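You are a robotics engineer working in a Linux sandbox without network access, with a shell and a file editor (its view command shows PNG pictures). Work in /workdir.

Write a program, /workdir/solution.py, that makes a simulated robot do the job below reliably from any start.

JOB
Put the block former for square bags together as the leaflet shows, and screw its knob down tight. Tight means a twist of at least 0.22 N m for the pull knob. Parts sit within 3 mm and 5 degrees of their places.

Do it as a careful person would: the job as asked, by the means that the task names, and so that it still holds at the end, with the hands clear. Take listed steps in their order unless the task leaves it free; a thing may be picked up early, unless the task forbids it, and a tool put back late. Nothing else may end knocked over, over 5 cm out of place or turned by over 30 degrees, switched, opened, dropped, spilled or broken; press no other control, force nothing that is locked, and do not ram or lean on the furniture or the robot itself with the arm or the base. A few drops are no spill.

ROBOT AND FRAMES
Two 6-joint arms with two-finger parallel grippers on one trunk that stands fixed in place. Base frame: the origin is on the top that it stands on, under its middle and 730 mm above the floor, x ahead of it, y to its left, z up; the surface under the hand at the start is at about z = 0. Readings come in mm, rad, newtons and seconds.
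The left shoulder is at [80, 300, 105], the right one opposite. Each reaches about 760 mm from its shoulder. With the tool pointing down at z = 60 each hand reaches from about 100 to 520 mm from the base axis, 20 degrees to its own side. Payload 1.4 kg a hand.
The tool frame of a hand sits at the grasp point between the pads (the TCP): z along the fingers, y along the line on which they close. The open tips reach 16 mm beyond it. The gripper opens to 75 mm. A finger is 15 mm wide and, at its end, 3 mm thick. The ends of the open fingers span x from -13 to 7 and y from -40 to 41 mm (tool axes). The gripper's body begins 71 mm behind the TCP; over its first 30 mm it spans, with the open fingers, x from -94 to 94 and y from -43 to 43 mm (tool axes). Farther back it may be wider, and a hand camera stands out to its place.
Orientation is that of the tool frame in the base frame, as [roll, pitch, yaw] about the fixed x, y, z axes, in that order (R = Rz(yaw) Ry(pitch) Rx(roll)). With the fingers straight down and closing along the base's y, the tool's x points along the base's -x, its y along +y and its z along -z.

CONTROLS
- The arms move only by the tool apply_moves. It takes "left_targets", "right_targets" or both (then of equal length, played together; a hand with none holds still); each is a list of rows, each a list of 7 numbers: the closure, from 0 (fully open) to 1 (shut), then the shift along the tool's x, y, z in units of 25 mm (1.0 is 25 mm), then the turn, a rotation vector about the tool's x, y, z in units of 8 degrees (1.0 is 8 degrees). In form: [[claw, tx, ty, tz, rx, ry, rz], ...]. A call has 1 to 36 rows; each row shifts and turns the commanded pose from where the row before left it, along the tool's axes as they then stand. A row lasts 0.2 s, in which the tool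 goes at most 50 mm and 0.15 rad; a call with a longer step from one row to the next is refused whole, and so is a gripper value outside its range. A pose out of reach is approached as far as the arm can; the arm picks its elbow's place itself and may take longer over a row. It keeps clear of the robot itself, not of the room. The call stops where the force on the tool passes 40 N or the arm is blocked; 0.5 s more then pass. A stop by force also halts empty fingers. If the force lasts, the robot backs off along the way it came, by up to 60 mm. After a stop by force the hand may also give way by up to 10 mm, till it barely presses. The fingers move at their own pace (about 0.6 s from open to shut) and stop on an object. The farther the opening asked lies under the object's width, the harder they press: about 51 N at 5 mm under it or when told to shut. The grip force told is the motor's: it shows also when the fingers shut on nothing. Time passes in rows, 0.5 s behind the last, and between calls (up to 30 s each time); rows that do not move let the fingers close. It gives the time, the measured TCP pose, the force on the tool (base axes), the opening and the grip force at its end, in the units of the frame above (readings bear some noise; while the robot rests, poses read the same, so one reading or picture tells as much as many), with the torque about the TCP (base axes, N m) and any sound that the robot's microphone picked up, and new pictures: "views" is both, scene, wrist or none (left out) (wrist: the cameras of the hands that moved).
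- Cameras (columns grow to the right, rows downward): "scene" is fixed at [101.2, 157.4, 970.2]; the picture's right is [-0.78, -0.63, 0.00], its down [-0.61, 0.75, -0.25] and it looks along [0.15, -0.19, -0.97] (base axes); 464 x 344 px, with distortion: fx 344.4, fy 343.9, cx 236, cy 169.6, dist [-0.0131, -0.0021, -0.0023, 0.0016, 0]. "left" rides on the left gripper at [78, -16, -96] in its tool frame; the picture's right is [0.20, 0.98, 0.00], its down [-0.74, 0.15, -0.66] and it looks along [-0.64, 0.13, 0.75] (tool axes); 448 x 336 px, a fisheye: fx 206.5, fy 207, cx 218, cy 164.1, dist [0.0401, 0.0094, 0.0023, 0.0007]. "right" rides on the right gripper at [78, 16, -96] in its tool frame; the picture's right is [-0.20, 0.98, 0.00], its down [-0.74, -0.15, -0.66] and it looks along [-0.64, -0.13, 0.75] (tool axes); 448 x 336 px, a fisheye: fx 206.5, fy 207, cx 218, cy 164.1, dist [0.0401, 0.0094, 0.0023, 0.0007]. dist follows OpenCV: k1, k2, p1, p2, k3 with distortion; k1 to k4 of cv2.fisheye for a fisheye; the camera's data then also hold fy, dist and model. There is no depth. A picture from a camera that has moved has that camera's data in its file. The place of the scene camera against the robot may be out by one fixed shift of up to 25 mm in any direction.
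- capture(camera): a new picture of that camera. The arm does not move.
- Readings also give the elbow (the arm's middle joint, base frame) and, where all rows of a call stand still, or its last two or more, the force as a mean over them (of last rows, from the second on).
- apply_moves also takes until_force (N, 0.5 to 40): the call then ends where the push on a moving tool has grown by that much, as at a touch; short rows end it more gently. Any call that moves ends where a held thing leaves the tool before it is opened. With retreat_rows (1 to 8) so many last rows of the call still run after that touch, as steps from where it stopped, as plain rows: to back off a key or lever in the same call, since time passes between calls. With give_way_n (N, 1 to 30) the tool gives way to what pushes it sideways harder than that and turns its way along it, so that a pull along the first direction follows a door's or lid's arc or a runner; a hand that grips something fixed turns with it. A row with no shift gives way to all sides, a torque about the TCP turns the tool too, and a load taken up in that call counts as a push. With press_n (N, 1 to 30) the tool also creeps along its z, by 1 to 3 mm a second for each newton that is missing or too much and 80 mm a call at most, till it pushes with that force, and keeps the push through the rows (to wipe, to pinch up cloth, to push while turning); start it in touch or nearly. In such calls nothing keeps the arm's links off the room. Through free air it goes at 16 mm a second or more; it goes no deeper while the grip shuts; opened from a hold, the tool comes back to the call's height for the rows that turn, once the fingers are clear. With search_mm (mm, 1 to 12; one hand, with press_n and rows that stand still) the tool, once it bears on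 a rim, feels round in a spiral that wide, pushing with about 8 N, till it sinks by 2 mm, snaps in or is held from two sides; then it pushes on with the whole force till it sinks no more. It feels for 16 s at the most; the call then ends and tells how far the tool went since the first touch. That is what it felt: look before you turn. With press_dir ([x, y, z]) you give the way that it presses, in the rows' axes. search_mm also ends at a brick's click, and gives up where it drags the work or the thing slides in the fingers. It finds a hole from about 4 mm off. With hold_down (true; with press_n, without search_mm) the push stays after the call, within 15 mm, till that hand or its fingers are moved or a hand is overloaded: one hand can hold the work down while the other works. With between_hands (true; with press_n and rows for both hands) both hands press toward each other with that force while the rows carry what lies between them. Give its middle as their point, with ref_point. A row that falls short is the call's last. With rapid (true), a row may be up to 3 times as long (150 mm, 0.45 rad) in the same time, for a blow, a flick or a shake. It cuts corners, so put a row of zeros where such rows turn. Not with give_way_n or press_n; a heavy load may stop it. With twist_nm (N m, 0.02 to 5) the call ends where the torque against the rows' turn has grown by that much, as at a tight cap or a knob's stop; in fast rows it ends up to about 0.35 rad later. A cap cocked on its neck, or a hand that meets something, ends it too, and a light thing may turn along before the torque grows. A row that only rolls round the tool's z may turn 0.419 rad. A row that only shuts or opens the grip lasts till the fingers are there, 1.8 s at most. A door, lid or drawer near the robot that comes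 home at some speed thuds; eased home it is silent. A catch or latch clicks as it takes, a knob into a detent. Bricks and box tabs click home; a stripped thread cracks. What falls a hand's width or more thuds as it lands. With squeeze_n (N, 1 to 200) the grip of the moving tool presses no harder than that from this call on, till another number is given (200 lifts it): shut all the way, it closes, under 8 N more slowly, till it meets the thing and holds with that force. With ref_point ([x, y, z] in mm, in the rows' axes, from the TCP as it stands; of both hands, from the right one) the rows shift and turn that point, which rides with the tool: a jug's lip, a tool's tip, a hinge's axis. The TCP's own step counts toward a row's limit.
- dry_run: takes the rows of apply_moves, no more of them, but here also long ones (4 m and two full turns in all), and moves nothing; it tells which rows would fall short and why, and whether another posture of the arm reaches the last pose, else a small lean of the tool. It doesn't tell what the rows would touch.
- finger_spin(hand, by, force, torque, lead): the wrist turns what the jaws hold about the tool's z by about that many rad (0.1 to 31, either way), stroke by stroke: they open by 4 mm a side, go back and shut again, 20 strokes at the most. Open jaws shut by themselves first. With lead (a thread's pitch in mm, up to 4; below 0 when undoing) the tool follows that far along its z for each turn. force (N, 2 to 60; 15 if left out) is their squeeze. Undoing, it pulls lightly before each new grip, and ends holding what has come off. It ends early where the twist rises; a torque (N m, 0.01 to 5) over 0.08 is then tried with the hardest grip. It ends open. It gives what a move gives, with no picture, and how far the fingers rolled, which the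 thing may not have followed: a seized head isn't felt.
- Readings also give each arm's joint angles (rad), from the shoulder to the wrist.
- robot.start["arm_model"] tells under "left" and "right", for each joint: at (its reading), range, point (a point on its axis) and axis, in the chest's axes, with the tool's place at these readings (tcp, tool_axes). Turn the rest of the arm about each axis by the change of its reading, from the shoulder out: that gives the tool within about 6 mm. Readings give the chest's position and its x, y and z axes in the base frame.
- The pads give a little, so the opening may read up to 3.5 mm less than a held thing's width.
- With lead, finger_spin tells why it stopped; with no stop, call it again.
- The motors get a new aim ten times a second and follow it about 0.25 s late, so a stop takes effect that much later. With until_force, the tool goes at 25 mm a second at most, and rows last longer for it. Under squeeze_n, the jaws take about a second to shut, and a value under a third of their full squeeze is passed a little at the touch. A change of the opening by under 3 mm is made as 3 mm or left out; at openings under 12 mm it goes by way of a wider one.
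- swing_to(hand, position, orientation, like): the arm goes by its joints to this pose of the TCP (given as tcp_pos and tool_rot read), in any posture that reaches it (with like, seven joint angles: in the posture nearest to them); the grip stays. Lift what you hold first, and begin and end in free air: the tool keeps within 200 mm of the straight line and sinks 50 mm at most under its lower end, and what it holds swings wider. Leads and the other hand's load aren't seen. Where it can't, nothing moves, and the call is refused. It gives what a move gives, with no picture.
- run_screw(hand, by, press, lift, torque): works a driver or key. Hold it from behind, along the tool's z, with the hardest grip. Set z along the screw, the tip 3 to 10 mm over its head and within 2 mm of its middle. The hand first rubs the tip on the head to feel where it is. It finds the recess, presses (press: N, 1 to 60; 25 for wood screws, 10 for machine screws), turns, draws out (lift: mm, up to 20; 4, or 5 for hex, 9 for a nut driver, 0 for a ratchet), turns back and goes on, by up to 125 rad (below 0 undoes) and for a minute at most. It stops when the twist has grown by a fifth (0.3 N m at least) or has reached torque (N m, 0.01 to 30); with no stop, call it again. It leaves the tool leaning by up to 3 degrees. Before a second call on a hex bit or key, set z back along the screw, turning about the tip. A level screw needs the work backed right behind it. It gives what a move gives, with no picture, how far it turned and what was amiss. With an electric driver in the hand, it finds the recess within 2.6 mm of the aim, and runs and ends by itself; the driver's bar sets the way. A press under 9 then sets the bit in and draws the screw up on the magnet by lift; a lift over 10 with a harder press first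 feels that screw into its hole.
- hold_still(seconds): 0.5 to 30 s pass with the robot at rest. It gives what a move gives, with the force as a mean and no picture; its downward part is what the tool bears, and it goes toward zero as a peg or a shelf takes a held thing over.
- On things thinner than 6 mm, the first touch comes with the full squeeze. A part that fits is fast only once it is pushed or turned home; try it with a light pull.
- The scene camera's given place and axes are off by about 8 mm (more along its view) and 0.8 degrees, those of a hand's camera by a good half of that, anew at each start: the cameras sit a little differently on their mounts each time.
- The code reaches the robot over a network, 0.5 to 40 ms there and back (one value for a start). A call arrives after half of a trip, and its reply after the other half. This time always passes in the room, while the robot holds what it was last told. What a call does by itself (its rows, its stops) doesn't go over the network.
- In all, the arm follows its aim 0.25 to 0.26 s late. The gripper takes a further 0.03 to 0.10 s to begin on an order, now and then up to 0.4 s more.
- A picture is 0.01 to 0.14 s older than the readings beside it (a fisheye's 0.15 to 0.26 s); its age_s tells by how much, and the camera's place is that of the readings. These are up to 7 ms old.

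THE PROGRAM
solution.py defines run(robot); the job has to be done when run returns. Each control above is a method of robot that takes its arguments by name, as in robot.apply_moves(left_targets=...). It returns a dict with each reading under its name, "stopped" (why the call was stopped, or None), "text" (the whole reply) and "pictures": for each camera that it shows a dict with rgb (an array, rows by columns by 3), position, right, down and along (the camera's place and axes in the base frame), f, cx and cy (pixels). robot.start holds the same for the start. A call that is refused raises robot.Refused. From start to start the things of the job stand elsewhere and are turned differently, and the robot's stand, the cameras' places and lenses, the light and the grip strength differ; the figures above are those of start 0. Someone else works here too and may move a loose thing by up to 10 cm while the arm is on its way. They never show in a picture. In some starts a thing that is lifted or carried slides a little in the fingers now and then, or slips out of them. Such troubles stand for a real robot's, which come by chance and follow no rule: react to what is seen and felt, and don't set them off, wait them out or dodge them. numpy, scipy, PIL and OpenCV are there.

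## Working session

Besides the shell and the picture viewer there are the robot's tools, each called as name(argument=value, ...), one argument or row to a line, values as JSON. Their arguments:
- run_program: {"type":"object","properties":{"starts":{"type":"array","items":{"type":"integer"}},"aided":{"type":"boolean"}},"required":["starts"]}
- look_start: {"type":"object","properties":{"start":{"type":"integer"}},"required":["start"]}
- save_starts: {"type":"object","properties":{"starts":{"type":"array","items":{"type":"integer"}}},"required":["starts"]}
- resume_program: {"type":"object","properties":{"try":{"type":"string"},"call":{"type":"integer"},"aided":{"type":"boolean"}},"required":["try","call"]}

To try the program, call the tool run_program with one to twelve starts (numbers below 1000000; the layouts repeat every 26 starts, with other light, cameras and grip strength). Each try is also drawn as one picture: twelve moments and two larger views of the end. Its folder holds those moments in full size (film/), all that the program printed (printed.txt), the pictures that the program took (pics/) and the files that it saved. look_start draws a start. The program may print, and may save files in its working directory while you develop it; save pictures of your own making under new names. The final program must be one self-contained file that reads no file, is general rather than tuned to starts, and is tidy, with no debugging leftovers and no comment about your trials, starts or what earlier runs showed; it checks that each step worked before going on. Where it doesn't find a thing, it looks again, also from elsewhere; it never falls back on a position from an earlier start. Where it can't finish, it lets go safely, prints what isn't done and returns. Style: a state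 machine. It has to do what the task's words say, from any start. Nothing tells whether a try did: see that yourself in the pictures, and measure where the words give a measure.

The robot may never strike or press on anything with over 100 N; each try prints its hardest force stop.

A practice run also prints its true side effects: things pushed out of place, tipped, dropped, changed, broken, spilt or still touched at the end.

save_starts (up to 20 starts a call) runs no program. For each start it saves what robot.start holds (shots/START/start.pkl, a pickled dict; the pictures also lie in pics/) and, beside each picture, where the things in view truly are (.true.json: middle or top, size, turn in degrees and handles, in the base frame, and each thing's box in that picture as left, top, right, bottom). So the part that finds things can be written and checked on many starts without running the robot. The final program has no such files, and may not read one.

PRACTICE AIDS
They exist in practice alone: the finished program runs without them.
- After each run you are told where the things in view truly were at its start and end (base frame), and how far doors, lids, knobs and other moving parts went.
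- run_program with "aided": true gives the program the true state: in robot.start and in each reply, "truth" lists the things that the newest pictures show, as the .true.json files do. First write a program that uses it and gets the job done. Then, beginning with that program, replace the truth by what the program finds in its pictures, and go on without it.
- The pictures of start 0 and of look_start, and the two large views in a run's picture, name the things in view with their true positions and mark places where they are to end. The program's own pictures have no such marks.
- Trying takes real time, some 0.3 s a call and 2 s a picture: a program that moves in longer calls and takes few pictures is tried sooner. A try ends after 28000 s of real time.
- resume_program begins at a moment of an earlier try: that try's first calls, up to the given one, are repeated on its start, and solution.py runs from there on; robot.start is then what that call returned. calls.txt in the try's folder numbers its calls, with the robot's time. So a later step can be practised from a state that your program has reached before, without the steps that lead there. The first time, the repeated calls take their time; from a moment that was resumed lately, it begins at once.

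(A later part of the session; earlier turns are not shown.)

```bash
cd /workdir && cat src/h_room.py src/f_arm.py
```

```text
# ----------------------------------------------------------------------------
# Keeping clear of things, and finding a way between them
# ----------------------------------------------------------------------------
MARGIN = 22.0
JOINT_TRAVEL = np.array([350, 400, 300, 170, 170, 110])
POST = [box((-50, -50, 0), (50, 50, 110)), box((-36, -36, 0), (36, 36, 1000))]
ARM_FOOT_RADIUS = 68.0
WALL = box((-3000, -10, -3000), (3000, 3000, 3000))


def leaflet_planes():
    planes = LEAFLET.planes[0].copy()
    planes[:, 3] -= 12 + 35 * np.abs(planes[:, 0])
    return np.vstack([planes, (0, 0, 1, -LEAFLET_RIDGE[2] - 12)])


class Room:
    """What one arm has to keep clear of: convex bodies, the table, the arms' feet and, if asked, the other arm."""

    def __init__(self, scene, arm, parts=None, extra=(), with_other=True):
        self.scene, self.arm = scene, arm
        if parts is None:
            parts = [part for part in scene.parts if part.holder is not arm]
            parts += [Part(SEATS[name].kind, place) for name, place in scene.doubtful_seats()]
        bodies = [planes @ inverse(part.where()) for part in parts for planes in part.shape.boxes]
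        bodies += POST + [leaflet_planes() @ inverse(scene.leaflet), WALL @ inverse(scene.wall)] + list(extra)
        self.planes = np.array(bodies, np.float32).transpose(1, 0, 2).reshape(-1, 4)
        self.balls = np.array([(*each.chain.base[:2], z, ARM_FOOT_RADIUS) for each in scene.rig.arms for z in (15, 60, 105)])
        if with_other:
            centres, radii = arm.other.balls(arm.other.joints[None], arm.other.opening)
            self.balls = np.vstack([self.balls, np.c_[centres[0], radii + 8]])

    def gaps(self, centres, radii):
        """The distance of each ball from the nearest body."""
        flat = centres.reshape(-1, 3).astype(np.float32)
        gaps = (self.planes[:, :3] @ flat.T + self.planes[:, 3:]).reshape(6, -1, len(flat)).max(0).min(0)
        gaps = np.minimum(gaps, np.where(self.scene.clutter_at(flat), flat[:, 2] - CLUTTER_HEIGHT, np.inf))
        gaps = np.minimum(gaps, (cdist(self.balls[:, :3], flat) - self.balls[:, 3:]).min(0))
        return gaps.reshape(centres.shape[:-1]) - radii

    def clearance(self, joints, opening, load=None):
        """For each set of joints: the gap to the nearest thing, and the height of the lowest point."""
        result = []
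        for batch in np.array_split(joints, len(joints) // 300 + 1):
            centres, radii = self.arm.balls(batch, opening, load)
            heights = centres[..., 2] - radii
            gaps = np.minimum(self.gaps(centres, radii).min(1), heights[:, radii > 14].min(1))
            result.append(np.stack([gaps, heights.min(1)], 1))
        return np.vstack(result)

    def viewpoints(self, target):
        """The joints at which the hand's camera has a free view of a point, and the camera's places."""
        arm, tools, eyes = self.arm, [], []
        for heading, lean, distance in itertools.product(range(-150, 181, 30), (5, 20, 35), (230, 300)):
            tool = aimed((0, 0, 0), heading * DEG, lean * DEG)
            eyes.append(target - distance * aimed((0, 0, 0), heading * DEG, (lean + 20) * DEG)[:3, 2])
            tools.append(pose(eyes[-1] - carry(tool, arm.mount()[:3, 3])) @ tool)
        joints, eyes = np.nan_to_num(arm.solve(np.array(tools))), np.array(eyes)
        in_sight = self.gaps(np.linspace(eyes, 0.35 * eyes + 0.65 * target, 8), 0).min(0) > 0
        free = (arm.chain.slack(joints) > 0.08) & (self.clearance(joints, arm.opening) > (MARGIN, 110)).all(1)
        return joints[free & in_sight], eyes[free & in_sight]

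    def route(self, goal):
        """Postures that lead to the goal, over the parts' tops if that can be done."""
        arm = self.arm
        nodes = [arm.joints, goal]
        for tool in arm.tool(arm.joints), arm.tool(goal):
            inward = (arm.chain.base - tool[:3, 3]) * (1, 1, 0) / length((arm.chain.base - tool[:3, 3])[:2])
            nodes += [arm.eased(pose(up * UP + back * inward) @ tool) for up in (40, 90, 150, 200) for back in (0, up / 2)]
        nodes += [arm.posture(bearing, radius, height, lean) for bearing in range(-80, 101, 20)
                  for radius, height, lean in ((200, 265, 30), (320, 265, 32), (200, 350, 45), (420, 270, 45))]
        nodes = np.array(nodes[:2] + [node for node in nodes[2:] if arm.chain.slack(node) > 0.03])
        for height, margin in ((STUD_TOP + 12, MARGIN), (50, MARGIN), (20, MARGIN / 2)):
            path = self.shortest_way(nodes, np.array([margin, height]))
            if path:
                return path
        raise Trouble(f'there is no free way for the {arm.side} arm')

    def shortest_way(self, nodes, wanted):
        """The wanted gap and height have to be kept, except close to the two ends, where less is there."""
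        arm = self.arm
        ends = self.clearance(nodes[:2], arm.opening, arm.load) - (1.5, 4)
        spots = arm.chain.forward(nodes[:2])[:, :3, 3]

        def free(joints):
            away = cdist(arm.chain.forward(joints)[:, :3, 3], spots)[..., None]
            needed = np.minimum(wanted, (ends + away * (0.15, 0.45)).min(1))
            return (self.clearance(joints, arm.opening, arm.load) >= needed).all(1)

        nodes = nodes[free(nodes)]
        costs, checked = cdist(nodes * JOINT_TRAVEL, nodes * JOINT_TRAVEL) + 30, set()
        while True:
            distances, previous = dijkstra(costs, indices=0, return_predecessors=True)
            if np.isinf(distances[1]):
                return None
            path = [1]
            while path[0]:
                path.insert(0, previous[path[0]])
            for edge in set(zip(path, path[1:])) - checked:
                if free(np.linspace(*nodes[list(edge)], int(costs[edge] / 14) + 2)).all():
                    checked.add(edge)
                else:
                    costs[edge] = costs[edge[::-1]] = np.inf
            if checked.issuperset(zip(path, path[1:])):
                return list(nodes[path[1:]])
# ----------------------------------------------------------------------------
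# An arm: where it truly is, what room it takes, and how it is moved
# ----------------------------------------------------------------------------
class Trouble(Exception):
    """A step did not work out."""


class Stopped(Trouble):
    """The robot ended a move early."""


def spread_of(mm, degrees):
    return np.r_[np.broadcast_to(mm, 3), np.broadcast_to(degrees, 3) * DEG]


STAND, OFFSET, SAG, DRIFT, MOUNT = (slice(6 * index, 6 * index + 6) for index in range(5))
ARM_DOUBT = np.r_[spread_of(4.0, 0.8), np.full(6, 1.4 * DEG), np.array([0, 0.1, 0.3, 1.2, 2.0, 0]) * DEG,
                  spread_of(0.7, 0.22), spread_of((2.6, 2.8, 4.8), 0.4)]
# Per joint, in rad: how far the command has to lead it either way, the least move that it makes
# cleanly, and the error that is not worth a move; then by how many rows it trails the shoulder
FRICTION_LEAD = np.array([[-5, -13, -20, -14, -12, -9], [5, 11, 7, 10, 12, 9]]) * 1e-3
RUN_UP = np.array([14, 14, 25, 25, 20, 20]) * 1e-3
JOINT_TOLERANCE = np.array([1.0, 1.5, 1.5, 1.5, 1.5, 5.0]) * 1e-3
SLOWNESS = np.array([0, 0, 0, 0.5, 0.4, 0.4])
STIFFNESS = np.array([80, 80, 80, 20, 20, 20])


@functools.lru_cache(maxsize=None)
def hand_balls(side, opening):
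    """Balls (x, y, z, radius) that cover the hand, fingers first."""
    balls = []
    for sign, z in itertools.product((1, -1), (14, 7, 0, -10, -22, -36, -54)):
        radius = np.interp(-z, (-14, 14, 56), (2.0, 3.6, 12.5))
        front, back = 7 - radius, np.interp(-z, (-16, 33, 56), (-6, -41, -60)) + radius
        for x in np.linspace(back, front, 3 if z > -15 else 4):
            balls.append((x, sign * (opening / 2 + radius), z, radius))
    balls += [(x, y, -80, 17) for x in (-82, -56, -30, -4) for y in (-38, -13, 13, 38)]
    toward = -16 if side == 'left' else 16
    balls += [(-44, 0, -112, 36), (10, 0, -112, 16), (35, toward / 3, -112, 15), (58, toward / 2, -112, 16),
              (85, toward, -105, 25)]
    return np.array(balls, float)


class Arm:
    def __init__(self, rig, side):
        start = rig.robot.start
        self.rig, self.side = rig, side
        self.inward = -1 if side == 'left' else 1
        self.chain = Chain(start['arm_model'][side], np.array(start['chest position']))
        self.read(start)
        self.command, self.in_step = self.told_tool, False
        self.cast = colour_cast(start['pictures'][side]['rgb'])
        self.told_mount = inverse(self.told_tool) @ Picture(start['pictures'][side], self.cast).told_pose
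        self.errors = np.zeros(len(ARM_DOUBT))
        self.looked_from = self.joints
        self.leads = collections.defaultdict(FRICTION_LEAD.copy)
        self.closure, self.load = 0.0, None
        rig.belief.enrol(self, ARM_DOUBT)

    def read(self, reply):
        turned_by = Rotation.from_euler('xyz', reply[self.side + '_tool_rot']).as_matrix()
        self.told_tool = pose(reply[self.side + '_tcp_pos'], turned_by)
        self.joints = self.chain.solve(self.told_tool)
        self.opening, self.twist = reply[self.side + '_opening'], reply[self.side + '_moment'][2]
        self.told_joints = list(reply[self.side + '_joint angles'])

    def correct(self, step):
        self.errors += step

    # Where it truly is
    def stand(self):
        return pose(self.chain.base) @ nudge(self.errors[STAND]) @ pose(-self.chain.base)

    def bend(self, joints):
        return self.errors[OFFSET] + self.errors[SAG] * self.chain.gravity(joints)

    def tool(self, joints=None):
        joints = self.joints if joints is None else joints
        return self.stand() @ self.chain.forward(joints + self.bend(joints)) @ nudge(self.errors[DRIFT])

    def mount(self):
        return self.told_mount @ nudge(self.errors[MOUNT])

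    def solve(self, tools):
        """The joint readings at which the tool truly stands in these poses."""
        true = self.chain.solve(inverse(self.stand()) @ tools @ inverse(nudge(self.errors[DRIFT])))
        return true - self.bend(true - self.bend(true))

    def slack(self, tools):
        return self.chain.slack(self.solve(tools))

    def eased(self, tool):
        """Joints for a pose, leaning it outward as little as the joints' ranges call for."""
        outward = tool[:3, 3] - self.chain.base
        axis = np.cross(outward, UP) / length(outward[:2])
        joints = self.solve(np.array([spun(tool, tool[:3, 3], lean * DEG, axis) for lean in range(0, 62, 2)]))
        return joints[np.minimum(self.chain.slack(joints), 0.06).argmax()]

    def posture(self, bearing, radius, height, lean, roll=0.0):
        """Joints for a pose given round the arm's base; bearing and roll count toward the other arm."""
        heading = self.inward * bearing * DEG
        spot = self.chain.base + (radius * np.cos(heading), radius * np.sin(heading), height)
        return self.solve(aimed(spot, heading + self.inward * roll * DEG, lean * DEG))

    def balls(self, joints, opening, load=None):
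        """Centres and radii of balls that cover hand, load, wrist and forearm, for a batch of joints."""
        (_, elbow, hinge, wrist), swung, axes = self.chain.frames(joints + self.bend(joints))
        hand = hand_balls(self.side, round(opening))
        if load is not None:
            points = carry(load.frame, load.shape.points[::len(load.shape.points) // 70])
            hand = np.vstack([hand, np.c_[points, np.ones(len(points))]])
        centres = wrist[:, None] + (hand[:, :3] + self.chain.reach) @ axes.transpose(0, 2, 1)
        links = [wrist, wrist + 58 * swung[..., 0]] + [hinge + share * (elbow - hinge) for share in (0, .25, .5, .75, 1)]
        centres = np.concatenate([centres, np.stack(links, 1)], 1)
        return carry(self.stand(), centres), np.r_[hand[:, 3], np.full(len(links), 46.0)]

    # How it is moved
    @property
    def lead(self):
        return self.leads[self.load and self.load.kind]

    def lead_for(self, way):
        return np.where(way > 0, self.lead[1], self.lead[0])

    def waypoints(self, start, end, pace):
        """A straight line in joint space, cut into rows."""
        marks = self.chain.forward(np.linspace(start, end, 9))
        steps = np.array([step_between(a, b) for a, b in zip(marks, marks[1:])])
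        count = 8 * max(np.linalg.norm(steps[:, :3], axis=1).max() / pace,
                        np.linalg.norm(steps[:, 3:], axis=1).max() / min(0.12, pace / 200))
        return list(np.linspace(start, end, max(1, int(np.ceil(count))) + 1)[1:])

    def row(self, step=np.zeros(6)):
        return [float(value) for value in np.r_[self.closure, step[:3] / 25, step[3:] / (8 * DEG)]]

    def send(self, rows, **options):
        for first in range(0, len(rows), 36):
            reply = self.rig.call('apply_moves', **{self.side + '_targets': rows[first:first + 36]}, **options)
            if reply['stopped'] or 'out of reach' in reply['text']:
                self.command, self.in_step = self.told_tool, False
                raise Stopped(f"the {self.side} arm stopped: {reply['stopped'] or 'out of reach'}")
        return reply

    def follow(self, path, pace=30.0, **options):
        """Take the command through these joint angles, with the slow wrist joints a little ahead."""
        marks = [self.chain.solve(self.command)]
        for joints in path + path[-1:]:
            marks += self.waypoints(marks[-1], joints, pace)
        ahead = marks[1:] + SLOWNESS * np.clip(np.diff(marks, axis=0), -0.03, 0.03)
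        low, high = self.chain.limits.T
        rows = []
        for tool in self.chain.forward(np.clip(ahead, low + 0.01, high - 0.01)):
            rows.append(self.row(step_between(self.command, tool)))
            self.command = tool
        return self.send(rows, **options)

    def glide(self, goal, way, learning, pace, run_up=None):
        """Command each joint as far beyond its goal as friction held it back before; way 0 leaves it at rest."""
        resting = (self.chain.solve(self.command) + self.joints + self.lead.mean(0)) / 2
        path = [] if run_up is None else [goal - run_up + self.lead_for(-way)] * 2 + [goal - run_up + self.lead_for(way)]
        self.follow([np.where(way == 0, resting, joints) for joints in path + [goal + self.lead_for(way)]], pace)
        self.lead[(way > 0).astype(int), np.arange(6)] += np.clip(goal - self.joints, -learning, learning) * (way != 0)
        np.clip(self.lead, FRICTION_LEAD - 0.05, FRICTION_LEAD + 0.05, out=self.lead)

    def miss(self, goal, point):
        """How far, in mm, a point of the tool is from its goal; height and turn count for less."""
        tool = self.tool()
        off = carry(tool, point) - carry(goal, point)
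        return max(length(off[:2]), abs(off[2]) / 2, length(step_between(tool, goal)[3:]) / DEG / 1.5)

    def settle(self, goal, tolerance, point):
        """Come down to a pose exactly: joints stick, so each try repeats the same short run from above."""
        joints = self.solve(goal)
        if self.chain.slack(joints) < 0.005:
            raise Trouble(f'a pose is out of reach for the {self.side} arm')
        run_up = 4 * (joints - self.solve(shift(z=2.5) @ goal))
        way = np.where(run_up < 0, -1, 1)
        for attempt in range(9):
            if self.miss(goal, point) < tolerance * (1 + attempt / 8):
                return
            wrong = np.abs(joints - self.joints) > JOINT_TOLERANCE
            wrong[1:4] = True
            self.glide(joints, way * wrong, 0.02, 6.0, way * np.maximum(np.abs(run_up), RUN_UP))

    def creep(self, poses, point=np.zeros(3), give=np.inf, learning=0.004, pace=6.0):
        """Go through poses one by one; False if something held the hand back by more than it may give."""
        course = carry(poses[-1], point) - carry(self.tool(), point)
        before = self.joints
        for goal in poses:
            joints = self.eased(goal)
            step, error = joints - before, joints - self.joints
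            way = np.where(np.abs(step) > 0.005, np.sign(step), np.sign(error) * (np.abs(error) > 0.005))
            self.glide(joints, way, learning, pace)
            before = joints
            if (carry(goal, point) - carry(self.tool(), point)) @ course > give * length(course):
                return False
        return True

    def sweep(self, poses, push=0.0, **options):
        """Go through closely spaced poses in one run, pushing straight down with so many newtons."""
        joints = self.solve(np.array(poses))
        if not (self.chain.slack(joints) > 0).all():
            raise Trouble(f'a pose is out of reach for the {self.side} arm')
        heights = self.chain.forward(joints[-1] + 1e-3 * np.eye(7, 6))[:, 2, 3]
        way = np.clip(np.gradient(joints, axis=0) / 0.004, -1, 1)
        friction = self.lead.mean(0) + way * (self.lead[1] - self.lead[0]) / 2
        self.follow(list(joints + friction - push * (heights[:6] - heights[6]) / STIFFNESS)[1:], 24.0, **options)

    def relax(self):
        """Stop pushing against whatever the hand has met."""
        self.follow([self.joints + self.lead.mean(0)])

    def set_opening(self, opening, **options):
        self.closure = 1 - opening / FULL_OPENING
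        self.send([self.row()] * 2, **options)

    def picture(self):
        return self.send([self.row()], views='wrist')['pictures'][self.side]

    def get_in_step(self):
        """After a stop the command is only roughly known; in free air, set it anew."""
        if not self.in_step:
            angles = Rotation.from_matrix(self.told_tool[:3, :3]).as_euler('xyz')
            self.command, self.in_step = self.told_tool, True
            self.rig.call('swing_to', hand=self.side, position=self.command[:3, 3].tolist(),
                          orientation=angles.tolist(), like=self.told_joints)


class Rig:
    def __init__(self, robot):
        self.robot, self.belief = robot, Belief()
        self.arms = [Arm(self, side) for side in ('left', 'right')]
        self.arms[0].other, self.arms[1].other = self.arms[::-1]

    def call(self, control, **arguments):
        try:
            reply = getattr(self.robot, control)(**arguments)
        except self.robot.Refused as refusal:
            raise Trouble(f'{control} was refused: {refusal}') from refusal
        for arm in self.arms:
            arm.read(reply)
        return reply
```

```bash
cd /workdir && cat src/i_planner.py
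```

```text
# ----------------------------------------------------------------------------
# Choosing grasps, the place to build, and places to set a part down in between
# ----------------------------------------------------------------------------
Grasp = collections.namedtuple('Grasp', 'tool width opening cost for_seat')
Move = collections.namedtuple('Move', 'part arm grasp seat spot')
RELAY_COST, BUILDING_GAP = 10.0, 42.0
LIFT, NEAR, HOVER = 15.0, 38.0, 75.0


def low_tips(lean, cant):
    """The height of the grasp point at which the open fingers' tips just clear the table."""
    return 2.0 + 16.4 * np.cos(lean * DEG) + 5.8 * abs(np.sin(lean * DEG)) + 33 * abs(np.sin(cant * DEG))


# A way to hold a part, in its own frame: where, the fingers' heading, lean and cant (degrees), the
# width between the pads, how awkward it is, and whether the part can be put into its seat so
Hold = collections.namedtuple('Hold', 'spot heading lean cant width cost for_seat', defaults=[False])


def steep_holds(spot, heading, width, leans):
    """Holds from the side, with the camera over or under the fingers; they also reach a part that lies."""
    return [Hold(spot, heading + 180 * (side < 0), side * lean, 0, width, 3 + lean / 15)
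            for lean in leans for side in (1, -1)]


def block_holds(kind):
    shape, holds = SHAPES[kind], []
    faces = {'core': [(0, 0, -14, 35)], 'filler': [(0, -2, -11, 45), (180, 2, 4, 45)],
             'gusset': [(0, 2.5, -8, 29), (180, 5, 8, 45)]}
    for heading, x, shallow, steepest in faces[kind]:
        holds += [Hold((x, 0, 87), heading, lean, 0, 2 * HALF_WIDTH, abs(lean - 27) / 15, 24 <= lean <= steepest)
                  for lean in (-15, 0, 12, 24, 29, 35, 45)]
        holds += steep_holds((shallow, 0, 87), heading, 2 * HALF_WIDTH, (55, 64, 72))
        holds += steep_holds((shallow, 0, 50), heading, 2 * HALF_WIDTH, (70, 90))
        y = (-21 if kind == 'gusset' else 0) * np.sign(90 - heading)
        holds += steep_holds((0, y, 84), 90 - heading, shape.high[0] - shape.low[0], (35, 45, 55, 64, 72))
        holds += steep_holds((0, y, 50), 90 - heading, shape.high[0] - shape.low[0], (70, 90))
    return holds


def holds_for(kind):
    if kind == 'sole':
        return [Hold((0, 0, 80), heading, lean, 0, 12.0, abs(lean - 20) / 20, True) for heading in (0, 90)
                for lean in (-15, 0, 12, 25, 37, 50)] + steep_holds((0, -8, 75), 90, 12.0, (62, 70, 100))
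    if kind == 'cover':
        return [Hold((x, 0, low_tips(lean, cant)), 0, lean, cant, 2 * HALF_WIDTH,
                     abs(lean - 18) / 12 + abs(x) / 20 + abs(cant), lean > 5 and x == cant == 0)
                for lean, x, cant in itertools.product((-15, 0, 10, 16, 22, 29, 36), (0, -40, 40), (0, -6, 6))]
    if kind == 'knob':
        holds = [Hold((0, 0, 25), 15, lean, 0, 37.0, abs(lean - 18) / 12, 10 < lean < 35) for lean in (-20, 0, 14, 22, 30, 38)]
        return (holds + steep_holds((-4.8, -1.3, 27), 15, 37.0, (35, 48, 75, 90))
                + steep_holds((-5.8, -1.55, 16.5), 15, 37.0, (122, 135, 148)))
    return block_holds(kind)


@functools.lru_cache(maxsize=None)
def grasps_for(kind):
    """Each hold with wide and with narrow jaws; those that the part's symmetry repeats are left out."""
    return [Grasp(aimed(hold.spot, hold.heading * DEG, hold.lean * DEG) @ turn(x=hold.cant * DEG), hold.width,
                  min(hold.width + spare, FULL_OPENING), hold.cost + extra, hold.for_seat)
            for hold in holds_for(kind) for spare, extra in ((26, 0), (13, 3))]


def grasp_costs(room, kind, frames, grasps, rise=LIFT):
    """How awkward it is to hold a part (inf: it cannot be done): by pose, turn of symmetry and grasp."""
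    arm = room.arm
    frames = np.reshape(frames, (-1, 1, 4, 4)) @ alike(kind)
    tools = frames[:, :, None] @ np.array([grasp.tool for grasp in grasps])
    openings, downward = np.array([grasp.opening for grasp in grasps]), tools[..., 2, 2] < -0.2
    slack, gaps = np.zeros(downward.shape), np.zeros(downward.shape)
    slack[downward] = np.minimum(arm.slack(tools[downward]), arm.slack(shift(z=rise) @ tools[downward]))
    for opening in set(openings):
        able = (slack > 0.04) & (openings == opening)
        if able.any():
            visited = [shift(z=rise) @ tools[able]] + [tools[able] @ shift(z=-back) for back in (0, NEAR, HOVER)]
            gap, lowest = room.clearance(np.nan_to_num(arm.solve(np.concatenate(visited))), opening).T
            gaps[able] = (gap * (lowest > 0)).reshape(len(visited), -1).min(0)
    awkward = 25 * np.maximum(0.2 - slack, 0) + 0.5 * np.maximum(12 - gaps, 0)
    return np.where(gaps > 2.5, [grasp.cost for grasp in grasps] + awkward, np.inf)


class Planner:
    def __init__(self, scene):
        self.scene, self.arms = scene, scene.rig.arms
        self.site, self.shunned = None, collections.Counter()

    def shun(self, move, cost):
        self.shunned[move.part, move.arm, move.grasp.tool.tobytes()] += cost

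    def rooms(self, without=None, empty=False, built=False):
        """The room of each arm, with or without the loose parts and the finished former."""
        parts = [part for part in self.scene.parts if part is not without and not part.holder and not empty]
        extra = [FORMER.boxes[0] @ inverse(self.site)] if built else []
        return [Room(self.scene, arm, parts, extra, with_other=False) for arm in self.arms]

    def pick_costs(self, part, rooms=None):
        """The cost of taking a part where it stands: by arm and grasp."""
        grasps = grasps_for(part.kind)
        return np.array([grasp_costs(room, part.kind, part.frame, grasps)[0].min(0)
                         + [self.shunned[part, room.arm, grasp.tool.tobytes()] for grasp in grasps]
                         for room in rooms or self.rooms(part)])

    @staticmethod
    def seat_costs(name, sites, rooms):
        """The cost of bringing a part into its seat: by site, arm and grasp."""
        seat, sites = SEATS[name], np.reshape(sites, (-1, 4, 4))
        grasps = grasps_for(seat.kind)
        usable = np.array([index for index, grasp in enumerate(grasps) if grasp.for_seat][::2])
        costs = np.full((len(sites), 2, len(grasps)), np.inf)
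        for side, room in enumerate(rooms):
            found = grasp_costs(room, seat.kind, sites @ seat.place, [grasps[index] for index in usable], seat.slide + 12)
            costs[:, side, usable] = costs[:, side, usable + 1] = found.min(1)
        return costs

    @staticmethod
    def pairing(picks, seats):
        """The ways to share out parts among seats, and the cost of each way by site."""
        ways = list(itertools.permutations(range(len(picks)), len(seats)))
        totals = [sum(np.minimum((picks[index] + seat).min((1, 2)), seat.min((1, 2)) + RELAY_COST)
                      for index, seat in zip(way, seats)) for way in ways]
        return ways, np.array(totals)

    @staticmethod
    def site_gaps(sites, part):
        """How far a part stays from the former at each site."""
        outline = carry(part.frame, part.shape.points[::6])
        return np.array([footprint_gap(FORMER, site, outline).min() for site in sites])

    def choose_site(self):
        """Where to build: both hands can work there, and few parts have to be set down on the way."""
        sites = np.array([upright(x, y, yaw * DEG) for x in range(150, 380, 25) for y in range(-100, 101, 25)
                          for yaw in range(45, 136, 15)
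                          if all(230 < length((x, y, 0) - arm.chain.base) < 430 for arm in self.arms)])
        rooms = self.rooms(empty=True)
        outlines = FORMER.skeleton @ sites[:, :3, :3].transpose(0, 2, 1) + sites[:, None, :3, 3]
        gaps = rooms[0].gaps(outlines + 50 * UP, 0).min(1)
        sites, totals = sites[gaps > 45], 0.1 * np.maximum(110 - gaps[gaps > 45], 0)
        for kind in SHAPES:
            parts = self.scene.loose(kind)
            seats = [self.seat_costs(name, sites, rooms) for name in self.scene.free_seats(kind)]
            picks = [self.pick_costs(part, rooms) for part in parts]
            totals += self.pairing(picks, seats[:len(parts)])[1].min(0) if parts else 0
            totals += sum(RELAY_COST * np.maximum(seat.min((1, 2)) - 1.5, 0) for seat in seats)
            for part in parts if kind != 'sole' else ():
                gaps = self.site_gaps(sites, part)
                totals += RELAY_COST * (gaps < BUILDING_GAP + 6) + 0.05 * np.maximum(80 - gaps, 0)
        if not np.isfinite(totals).any():
            raise Trouble('there is no room to build the former')
        self.site = sites[totals.argmin()]

    def in_the_way(self):
        """Loose parts that stand too near the site, or that the finished former would shut in."""
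        rooms = self.rooms(empty=True, built=True)
        gaps = [(part, self.site_gaps([self.site], part)[0]) for part in self.scene.loose() if part.kind != 'sole']
        return [part for part, gap in gaps
                if gap < BUILDING_GAP or gap < 160 and np.isinf(self.pick_costs(part, rooms).min())]

    def free_spots(self, part, room, way=0):
        """Poses on the bare table, away from the site and from other things; way 0 is standing."""
        poses, spacing = resting_poses(part.kind, 30)[way], 70 if way else 40
        spots = np.array([(x, y, 0.0) for x in range(110, 520, spacing) for y in range(-460, 461, spacing)])
        size = np.linalg.norm(carry(poses[0], part.shape.skeleton)[:, :2], axis=1).max()
        gaps = np.minimum(room.gaps(spots + 8 * UP, size), footprint_gap(FORMER, self.site, spots) - size - BUILDING_GAP + 15)
        around = spots[:, None] + np.array(at_height(circle(size + 10, 8), 0))
        spots = spots[(gaps > 28) & ~self.scene.clutter_at(around).any(1)]
        return np.array([pose(spot) @ each for spot in spots for each in poses]).reshape(-1, 4, 4)

    def costs_at(self, part, frames, rooms, costs):
        """The best (arm, grasp) choices, and what each costs in all if it also holds the part in each pose."""
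        grasps = grasps_for(part.kind)
        choices = [(side, index) for side in (0, 1) for index in np.argsort(costs[side])[:8] if np.isfinite(costs[side, index])]
        return choices, np.array([grasp_costs(rooms[side], part.kind, frames, [grasps[index]]).min((1, 2))
                                  + costs[side, index] for side, index in choices])

    def relay(self, part, picks, onward, way=0):
        """A move to a free spot from which the part can be taken onward, or at least toward the middle."""
        rooms = self.rooms(part, built=True)
        frames = self.free_spots(part, rooms[0], way)
        if not (len(frames) and np.isfinite(picks).any() and np.isfinite(onward).any()):
            return None
        (choices, first), (_, second) = [self.costs_at(part, frames, rooms, costs) for costs in (picks, onward)]
        travel = cdist(frames[:, :2, 3], [part.frame[:2, 3], self.site[:2, 3]]) @ (1 / 300, 1 / 100)
        totals = first + np.minimum(second.min(0), onward.min() + 3 * RELAY_COST) + travel
        choice, spot = np.unravel_index(totals.argmin(), totals.shape)
        side, index = choices[choice]
        move = Move(part, self.arms[side], grasps_for(part.kind)[index], None, frames[spot])
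        return move if np.isfinite(totals.min()) else None

    def stand_up(self, part, picks, seats):
        """A move that stands a part up; a fallen one may first have to be laid down more handily."""
        if is_standing(part.kind, part.frame):
            return self.relay(part, picks, seats)
        rooms, grasps = self.rooms(part, built=True), grasps_for(part.kind)
        standing = self.free_spots(part, rooms[0])[::7]
        raising = np.array([grasp_costs(room, part.kind, standing, grasps).min((0, 1), initial=np.inf) for room in rooms])
        way = min((way for way, down in enumerate(UNDERSIDES[part.kind]) if abs(down[2]) < 0.9), default=0,
                  key=lambda way: (alike(part.kind)[:, :3, :3] @ UNDERSIDES[part.kind][way] @ part.frame[2, :3]).min())
        lying = self.free_spots(part, rooms[0], way)[::5]
        taking = np.array([grasp_costs(room, part.kind, lying, grasps).min((0, 1), initial=np.inf) for room in rooms])
        direct = (picks + raising).min() < (taking + raising).min() + 1.5 * RELAY_COST
        return ((not direct and self.relay(part, picks, taking + raising, way))
                or self.relay(part, np.where(np.isfinite(raising), picks, np.inf), seats))

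    def put_away(self, part, arm, grasp):
        """A move that sets a held part down on a free spot nearby, standing if that can be done."""
        room = self.rooms(built=True)[self.arms.index(arm)]
        grasp = grasp._replace(tool=inverse(part.frame))
        for way in range(len(UNDERSIDES[part.kind])):
            frames = self.free_spots(part, room, way)
            costs = grasp_costs(room, part.kind, frames, [grasp]).min((1, 2))
            if np.isfinite(costs).any():
                travel = cdist(frames[:, :2, 3], [part.middle()[:2], self.site[:2, 3]]).sum(1) / 100
                return Move(part, arm, grasp, None, frames[(costs + travel).argmin()])
        raise Trouble(f'there is no place to set the {part.kind} down')

    def refit(self, name):
        """A move that takes a seated part and puts it home again."""
        part = self.scene.seated[name]
        rooms = self.rooms(part)
        costs = self.pick_costs(part, rooms) + self.seat_costs(name, self.site, rooms)[0]
        side, index = np.unravel_index(costs.argmin(), costs.shape)
        return Move(part, self.arms[side], grasps_for(part.kind)[index], name, None) if np.isfinite(costs.min()) else None

    def move_aside(self, part):
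        seats = [self.seat_costs(name, self.site, self.rooms(empty=True))[0] for name in self.scene.free_seats(part.kind)]
        return self.stand_up(part, self.pick_costs(part), np.min(seats, 0)) if seats else None

    def next_move(self, kind):
        """The best move toward seating a part of this kind."""
        for part in self.in_the_way():
            move = self.move_aside(part)
            if move:
                return move
        parts, names = self.scene.loose(kind), self.scene.free_seats(kind)
        picks = [self.pick_costs(part) for part in parts]
        seats = [self.seat_costs(name, self.site, self.rooms(parts[0] if kind == 'sole' else None)) for name in names]
        ways, totals = self.pairing(picks, seats[:len(parts)])
        pairs = [(picks[index] + seat[0], parts[index], picks[index], seat[0], name)
                 for index, seat, name in zip(ways[totals.argmin()], seats, names)]
        for costs, part, pick, seat, name in sorted(pairs, key=lambda pair: pair[0].min()):
            if costs.min() < seat.min() + 1.5 * RELAY_COST:
                side, index = np.unravel_index(costs.argmin(), costs.shape)
                return Move(part, self.arms[side], grasps_for(kind)[index], name, None)
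            move = self.stand_up(part, pick, seat)
            if move:
                return move
        for neighbour in sorted(self.scene.loose(), key=lambda other: length(other.middle() - parts[0].middle()))[1:3]:
            move = length(neighbour.middle() - parts[0].middle()) < 170 and self.move_aside(neighbour)
            if move:
                return move
        raise Trouble(f'the {kind} cannot be taken')
```

```bash
cd /workdir && sed -n 1,290p src/j_job.py
```

```text
# ----------------------------------------------------------------------------
# The job, as a state machine: each state does one thing, checks it and names the next
# ----------------------------------------------------------------------------
# Postures (bearing, radius, height, lean, roll) from which the hand cameras look over the table;
# the first ones are high and turned inward, so they are safe before anything is known of the room
FIRST_VIEWS = [(5, 230, 335, 42), (45, 230, 335, 42)]
MORE_VIEWS = [(35, 230, 280, 30), (60, 190, 190, 10, 30), (10, 200, 205, 14), (-10, 230, 280, 30),
              (-35, 200, 205, 14), (-20, 200, 190, 15, 80), (-35, 230, 335, 42)]
PARKING = [(-35, 230, 335, 42), (-25, 190, 335, 42), (-10, 180, 335, 42), (5, 180, 335, 42)]
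SEARCH_POINTS = np.array([(x, y, 20.0) for x in (130, 310, 490) for y in (-440, -220, 0, 220, 440)])
MOST_TROUBLES, MOST_MOVES = 24, 60
# mm over the rim at which a part is lined up, and where to aim (along, aside) after each miss
GAP = 4.5
AIMS = np.array([(0, 0), (0, 0), (0, 1.1), (0, -1.1), (1.1, 0), (-0.9, 0)])
# mm by which a dovetail is held outward as it enters, so that the blocks' faces clear each other,
# and the inward step, foot first, that leaves no play between them in the end
OUTWARD = {'filler': 1.0, 'gusset': 1.2}
INWARD = np.array([-3.5, 0, 0, 0, 1.5 * DEG, 0])
# mm by which the held core seems nearer to the camera than it is
CORE_ALLOWANCE = 1.2
# mm aside, mm up and degrees by which a part may be off before it is put home again
TOLERANCE = np.array([2.4, 2.8, 3.5])
# mm by which the knob comes down in a turn, and the most steps of 6 degrees in one stroke
THREAD_PITCH, STROKE = 1.25, 24
KNOB_GRIP, KNOB_OPENING = aimed((0, 0, 25), 0.0, 16 * DEG), 56.0
# N m: what the wrist reads while the knob runs free, and the twist beyond that which is aimed for
IDLE_TWIST, TIGHT_TWIST = 0.12, 0.42


class Job:
    def __init__(self, robot):
        self.rig = Rig(robot)
        self.scene = Scene(self.rig)
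        self.planner = Planner(self.scene)
        self.move, self.arm, self.part = None, self.rig.arms[0], None
        self.troubles = self.moves = self.misses = self.vain_searches = 0
        self.refits, self.askew, self.inspected = collections.Counter(), [], False
        self.focus, self.eyes = np.array([300.0, 0.0, 20.0]), []
        self.seat_turn, self.grip, self.wound, self.twist = np.eye(4), KNOB_GRIP, 0.0, 0.0

    def run(self, state):
        while state:
            state = self.step(state)
        self.report()

    def step(self, state):
        try:
            return state()
        except (Trouble, np.linalg.LinAlgError) as trouble:
            print(f'{state.__name__}: {trouble}')
            self.troubles += 1
            if state == self.abandon:
                return None
            return self.recover if self.troubles < MOST_TROUBLES + 4 else self.abandon

    def report(self):
        scene = self.scene
        undone = [f'the {name} is not in place' for name in scene.free_seats()]
        undone += [f'the {name} does not sit right' for name in self.askew]
        if self.twist < TIGHT_TWIST or scene.misfit('knob')[1] > 3:
            undone.append('the knob is not screwed down tight')
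        print('Not done: ' + '; '.join(undone) if undone else
              f'The former is put together, and its knob is tight with {self.twist:.2f} N m.')

    # Moving about
    def travel(self, arm, goal):
        arm.get_in_step()
        path = Room(self.scene, arm).route(goal)
        path[-1] = goal + arm.lead_for(goal - ([arm.joints] + path)[-2])
        arm.follow([joints for joints in path for _ in range(2)], pace=24.0 if arm.load else 30.0)

    def park(self, arm):
        postures = np.array([arm.posture(*posture) for posture in PARKING])
        gaps = Room(self.scene, arm, with_other=False).clearance(postures, arm.opening)[:, 0]
        goal = postures[np.minimum(gaps, 1.5 * MARGIN).argmax()]
        if np.abs(goal - arm.joints).max() > 0.15:
            self.travel(arm, goal)

    def back_off(self, arm):
        """Draw the hand back along its fingers, as far as there is room behind it."""
        tool = arm.tool()
        path = np.nan_to_num([arm.eased(tool @ shift(z=-back)) for back in (0, NEAR / 2, NEAR, HOVER)])
        gaps = Room(self.scene, arm, []).clearance(path, arm.opening)[:, 0]
        free = np.cumprod((arm.chain.slack(path) > 0) & (gaps > min(gaps[0], 10) - 3)).astype(bool)
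        if free[1]:
            arm.follow(list(path[free][1:] + arm.lead.mean(0)), pace=16.0)

    def look_at(self, target):
        """A search in a close picture of a point, taken from where none was taken lately."""
        options = []
        for arm in self.rig.arms:
            for joints, eye in zip(*Room(self.scene, arm, with_other=False).viewpoints(target)):
                novelty = min([length(eye - other) for other in self.eyes[-8:]] + [220])
                options.append((novelty - 0.1 * length((joints - arm.joints) * JOINT_TRAVEL), arm, joints, eye))
        if not options:
            return None
        _, arm, joints, eye = max(options, key=lambda option: option[0])
        self.eyes.append(eye)
        self.park(arm.other)
        self.travel(arm, joints)
        return self.scene.look(arm, search=True)

    def best_turn(self, frame, rise=LIFT):
        """Of the poses that the part's symmetry makes equal, the one that suits the chosen grasp."""
        room = Room(self.scene, self.arm, [part for part in self.scene.parts if part is not self.part], with_other=False)
        costs = grasp_costs(room, self.part.kind, frame, [self.move.grasp], rise).ravel()
        if np.isinf(costs.min()):
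            return most_like(self.part.kind, frame, self.part.where()), False
        return (frame @ alike(self.part.kind))[costs.argmin()], True

    # Finding the parts
    def survey(self):
        """Rise, check each camera against its fingers, and find the leaflet, the wall and the first parts."""
        scene = self.scene
        scene.sights = [Sight(arm, self.rig.robot.start['pictures'][arm.side]) for arm in self.rig.arms]
        scene.find_leaflet(anew=True)
        for arm in self.rig.arms:
            tool = arm.tool()
            heights = np.linspace(15, FIRST_VIEWS[0][2] - tool[2, 3], 9)
            arm.follow([arm.eased(shift(z=height) @ tool) for height in heights] + [arm.posture(*FIRST_VIEWS[0])])
        for arm in self.rig.arms:
            for view in FIRST_VIEWS:
                arm.follow([arm.posture(*view)])
                scene.sights.append(Sight(arm, arm.picture()))
            arm.follow([arm.posture(*PARKING[-1])])
            if not any(scene.measure_mount(sight) for sight in scene.sights[::-1] if sight.arm is arm):
                print(f'the {arm.side} camera could not be checked against the fingers')
        scene.find_leaflet(anew=True)
        for sight in scene.sights:
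            scene.study(sight)
        scene.find_leaflet()
        scene.map_table()
        return self.look_around

    def look_around(self):
        scene = self.scene
        for arm in self.rig.arms:
            self.park(arm.other)
            for view in MORE_VIEWS:
                goal = arm.posture(*view)
                if arm.chain.slack(goal) > 0.02 and Room(scene, arm).clearance(goal[None], arm.opening)[0, 0] > MARGIN:
                    self.travel(arm, goal)
                    scene.sights.append(scene.look(arm, search=True))
                    scene.find_wall()
        scene.map_table()
        scene.sights = []
        return self.plan

    def seek(self):
        """Look over the table piece by piece, from where things went wrong outward, till no part is missing."""
        self.scene.shaken = True
        self.vain_searches += 1
        for target in sorted(SEARCH_POINTS, key=lambda point: length(point - self.focus)):
            if self.look_at(target) and not self.scene.missing():
                self.vain_searches = 0
                break
        return self.plan

    def inspect(self):
        """Before the cover goes on: see from two sides how the blocks stand on the sole."""
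        self.scene.jostle(1.5, 1.0)
        for side in (50, -50):
            self.look_at(carry(self.planner.site, (side, 0, 30)))
        self.inspected = True
        return self.plan

    # Deciding what to do next
    def plan(self):
        scene, planner = self.scene, self.planner
        wanted = [SEATS[name].kind for name in scene.free_seats()]
        self.part, self.misses, self.moves = scene.seated.get('knob'), 0, self.moves + 1
        if self.twist >= TIGHT_TWIST or self.troubles >= MOST_TROUBLES or self.moves > MOST_MOVES:
            return self.finish
        if not wanted:
            return self.reach_knob
        self.askew = [name for name in scene.seated if (scene.misfit(name) > (3, 3, 5)).any()]
        if scene.missing() and self.vain_searches < (1 if scene.loose(wanted[0]) else 3):
            return self.seek
        if not scene.loose(wanted[0]):
            print(f'a {wanted[0]} is nowhere to be found')
            return self.finish
        if scene.seated:
            planner.site = scene.seated['sole'].frame
        elif planner.site is None:
            planner.choose_site()
        if wanted[0] == 'cover' and not self.inspected:
            return self.inspect
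        self.move = self.refit(wanted[0]) or planner.next_move(wanted[0])
        self.arm, self.part = self.move.arm, self.move.part
        print(f'the {self.arm.side} hand takes the {self.part.kind} to ' + ('its seat' if self.move.seat else 'a free spot'))
        return self.approach

    def refit(self, next_kind):
        """The move that puts a part home again, if one of the last to go in does not sit right."""
        for name in list(self.scene.seated)[1:][-2 if next_kind == 'cover' else -1:]:
            aside, up, angle = self.scene.misfit(name) > TOLERANCE
            if (up or next_kind in ('cover', 'knob') and (aside or angle)) and self.refits[name] < 2:
                print(f'the {name} does not sit right')
                self.refits[name] += 1
                return self.planner.refit(name)
        return None

    # Taking a part
    def approach(self):
        arm, part, grasp = self.arm, self.part, self.move.grasp
        self.park(arm.other)
        arm.set_opening(grasp.opening)
        part.frame = planned = self.best_turn(part.frame)[0]
        self.travel(arm, arm.eased(planned @ grasp.tool @ shift(z=-HOVER)))
        part.nearest = np.inf
        sight = self.scene.look(arm, search=True)
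        if part not in self.scene.parts:
            self.focus = part.middle()
            return self.plan
        if part.sight is not sight:
            raise Trouble(f'the {part.kind} is not seen where it should be')
        moved = step_between(planned, part.frame)
        if length(moved[:3]) < 20 and length(moved[3:]) < 18 * DEG and self.best_turn(part.frame)[1]:
            return self.grasp
        self.planner.shun(self.move, 1.0)
        return self.plan

    def grasp(self):
        arm, part, grasp = self.arm, self.part, self.move.grasp
        entered = part.seat and SEATS[part.seat].slide > 50
        arm.creep([part.frame @ grasp.tool @ shift(z=-back) for back in (NEAR + 15, NEAR)], pace=10.0)
        if self.scene.look(arm) is not part.sight:
            raise Trouble(f'the {part.kind} is no longer seen')
        goal = part.frame @ grasp.tool
        if not arm.creep([goal @ shift(z=-back) for back in (26, 15, 6, 0)], give=7.0):
            raise Trouble(f'the hand met something on its way to the {part.kind}')
        arm.set_opening(0.0)
        if not -5.0 < arm.opening - grasp.width < 4.0:
            raise Trouble(f'the jaws did not shut on the {part.kind} as they should')
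        self.scene.take(part, arm)
        tool = arm.tool()
        arm.creep([shift(z=height) @ tool for height in (14, 28)], learning=0.01, pace=8.0)
        self.check_load()
        if self.move.seat in (None, 'sole'):
            return self.set_down
        self.seat_turn = np.eye(4)
        frame = self.seat_frame()
        chosen = most_like(part.kind, frame, part.where()) if entered else self.best_turn(frame, SEATS[self.move.seat].slide + 12)[0]
        self.seat_turn = inverse(frame) @ chosen
        return self.insert if entered else self.bring

    def check_load(self):
        sight = self.scene.look(self.arm)
        if sight is not self.part.sight:
            raise Trouble(f'the {self.part.kind} is not seen in the hand')
        if length(step_between(inverse(self.part.frame), self.move.grasp.tool)[3:]) > 25 * DEG:
            raise Trouble(f'the {self.part.kind} has swung round in the hand')
        return sight

    # Setting a part down on the table
    def set_down(self):
        arm, part = self.arm, self.part
        spot = self.best_turn(self.planner.site if self.move.seat else self.move.spot)[0]
        self.travel(arm, arm.eased(shift(z=28) @ spot @ inverse(part.frame)))
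        self.scene.look(arm)
        goal = spot @ inverse(part.frame)
        arm.creep([shift(z=height) @ goal for height in (16, 9, 3)], give=10.0, learning=0.008)
        arm.creep([shift(z=-3) @ goal], learning=0.0)
        return self.release

    def release(self):
        arm, part, name = self.arm, self.part, self.move.seat
        arm.relax()
        left = abs(part.where()[2, 3] - SEATS[name].place[2, 3]) if name else 0.0
        arm.set_opening(self.move.grasp.opening)
        self.scene.let_go(arm, name)
        if name:
            self.scene.jostle(3.0, 2.0)
            self.rig.belief.fade(part.slot, 1, spread_of((0, 0, left / 2 if SEATS[name].anchor else 0), 0))
            self.inspected = name in ('cover', 'knob')
        self.back_off(arm)
        if self.scene.look(arm, search=not name) is not part.sight:
            raise Trouble(f'the {part.kind} is not seen where it was put')
        return self.plan

    # Fitting a part into its seat
    def seat_frame(self, squared=0.0):
        """The seat as the neighbouring part offers it, or (squared 1) where it belongs on the sole."""
        seat, seated = SEATS[self.move.seat], self.scene.seated
        frame = seated[seat.anchor].frame @ inverse(SEATS[seat.anchor].place) @ seat.place
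        place = most_like(seat.kind, seated['sole'].frame @ seat.place, frame)
        step = step_between(frame, place) * (0, 1, 0, 0, 0, 1) + INWARD * (seat.kind in OUTWARD)
        return frame @ nudge(squared * step)

    def over_seat(self, height, offset=(0.0, 0.0), squared=0.0):
```

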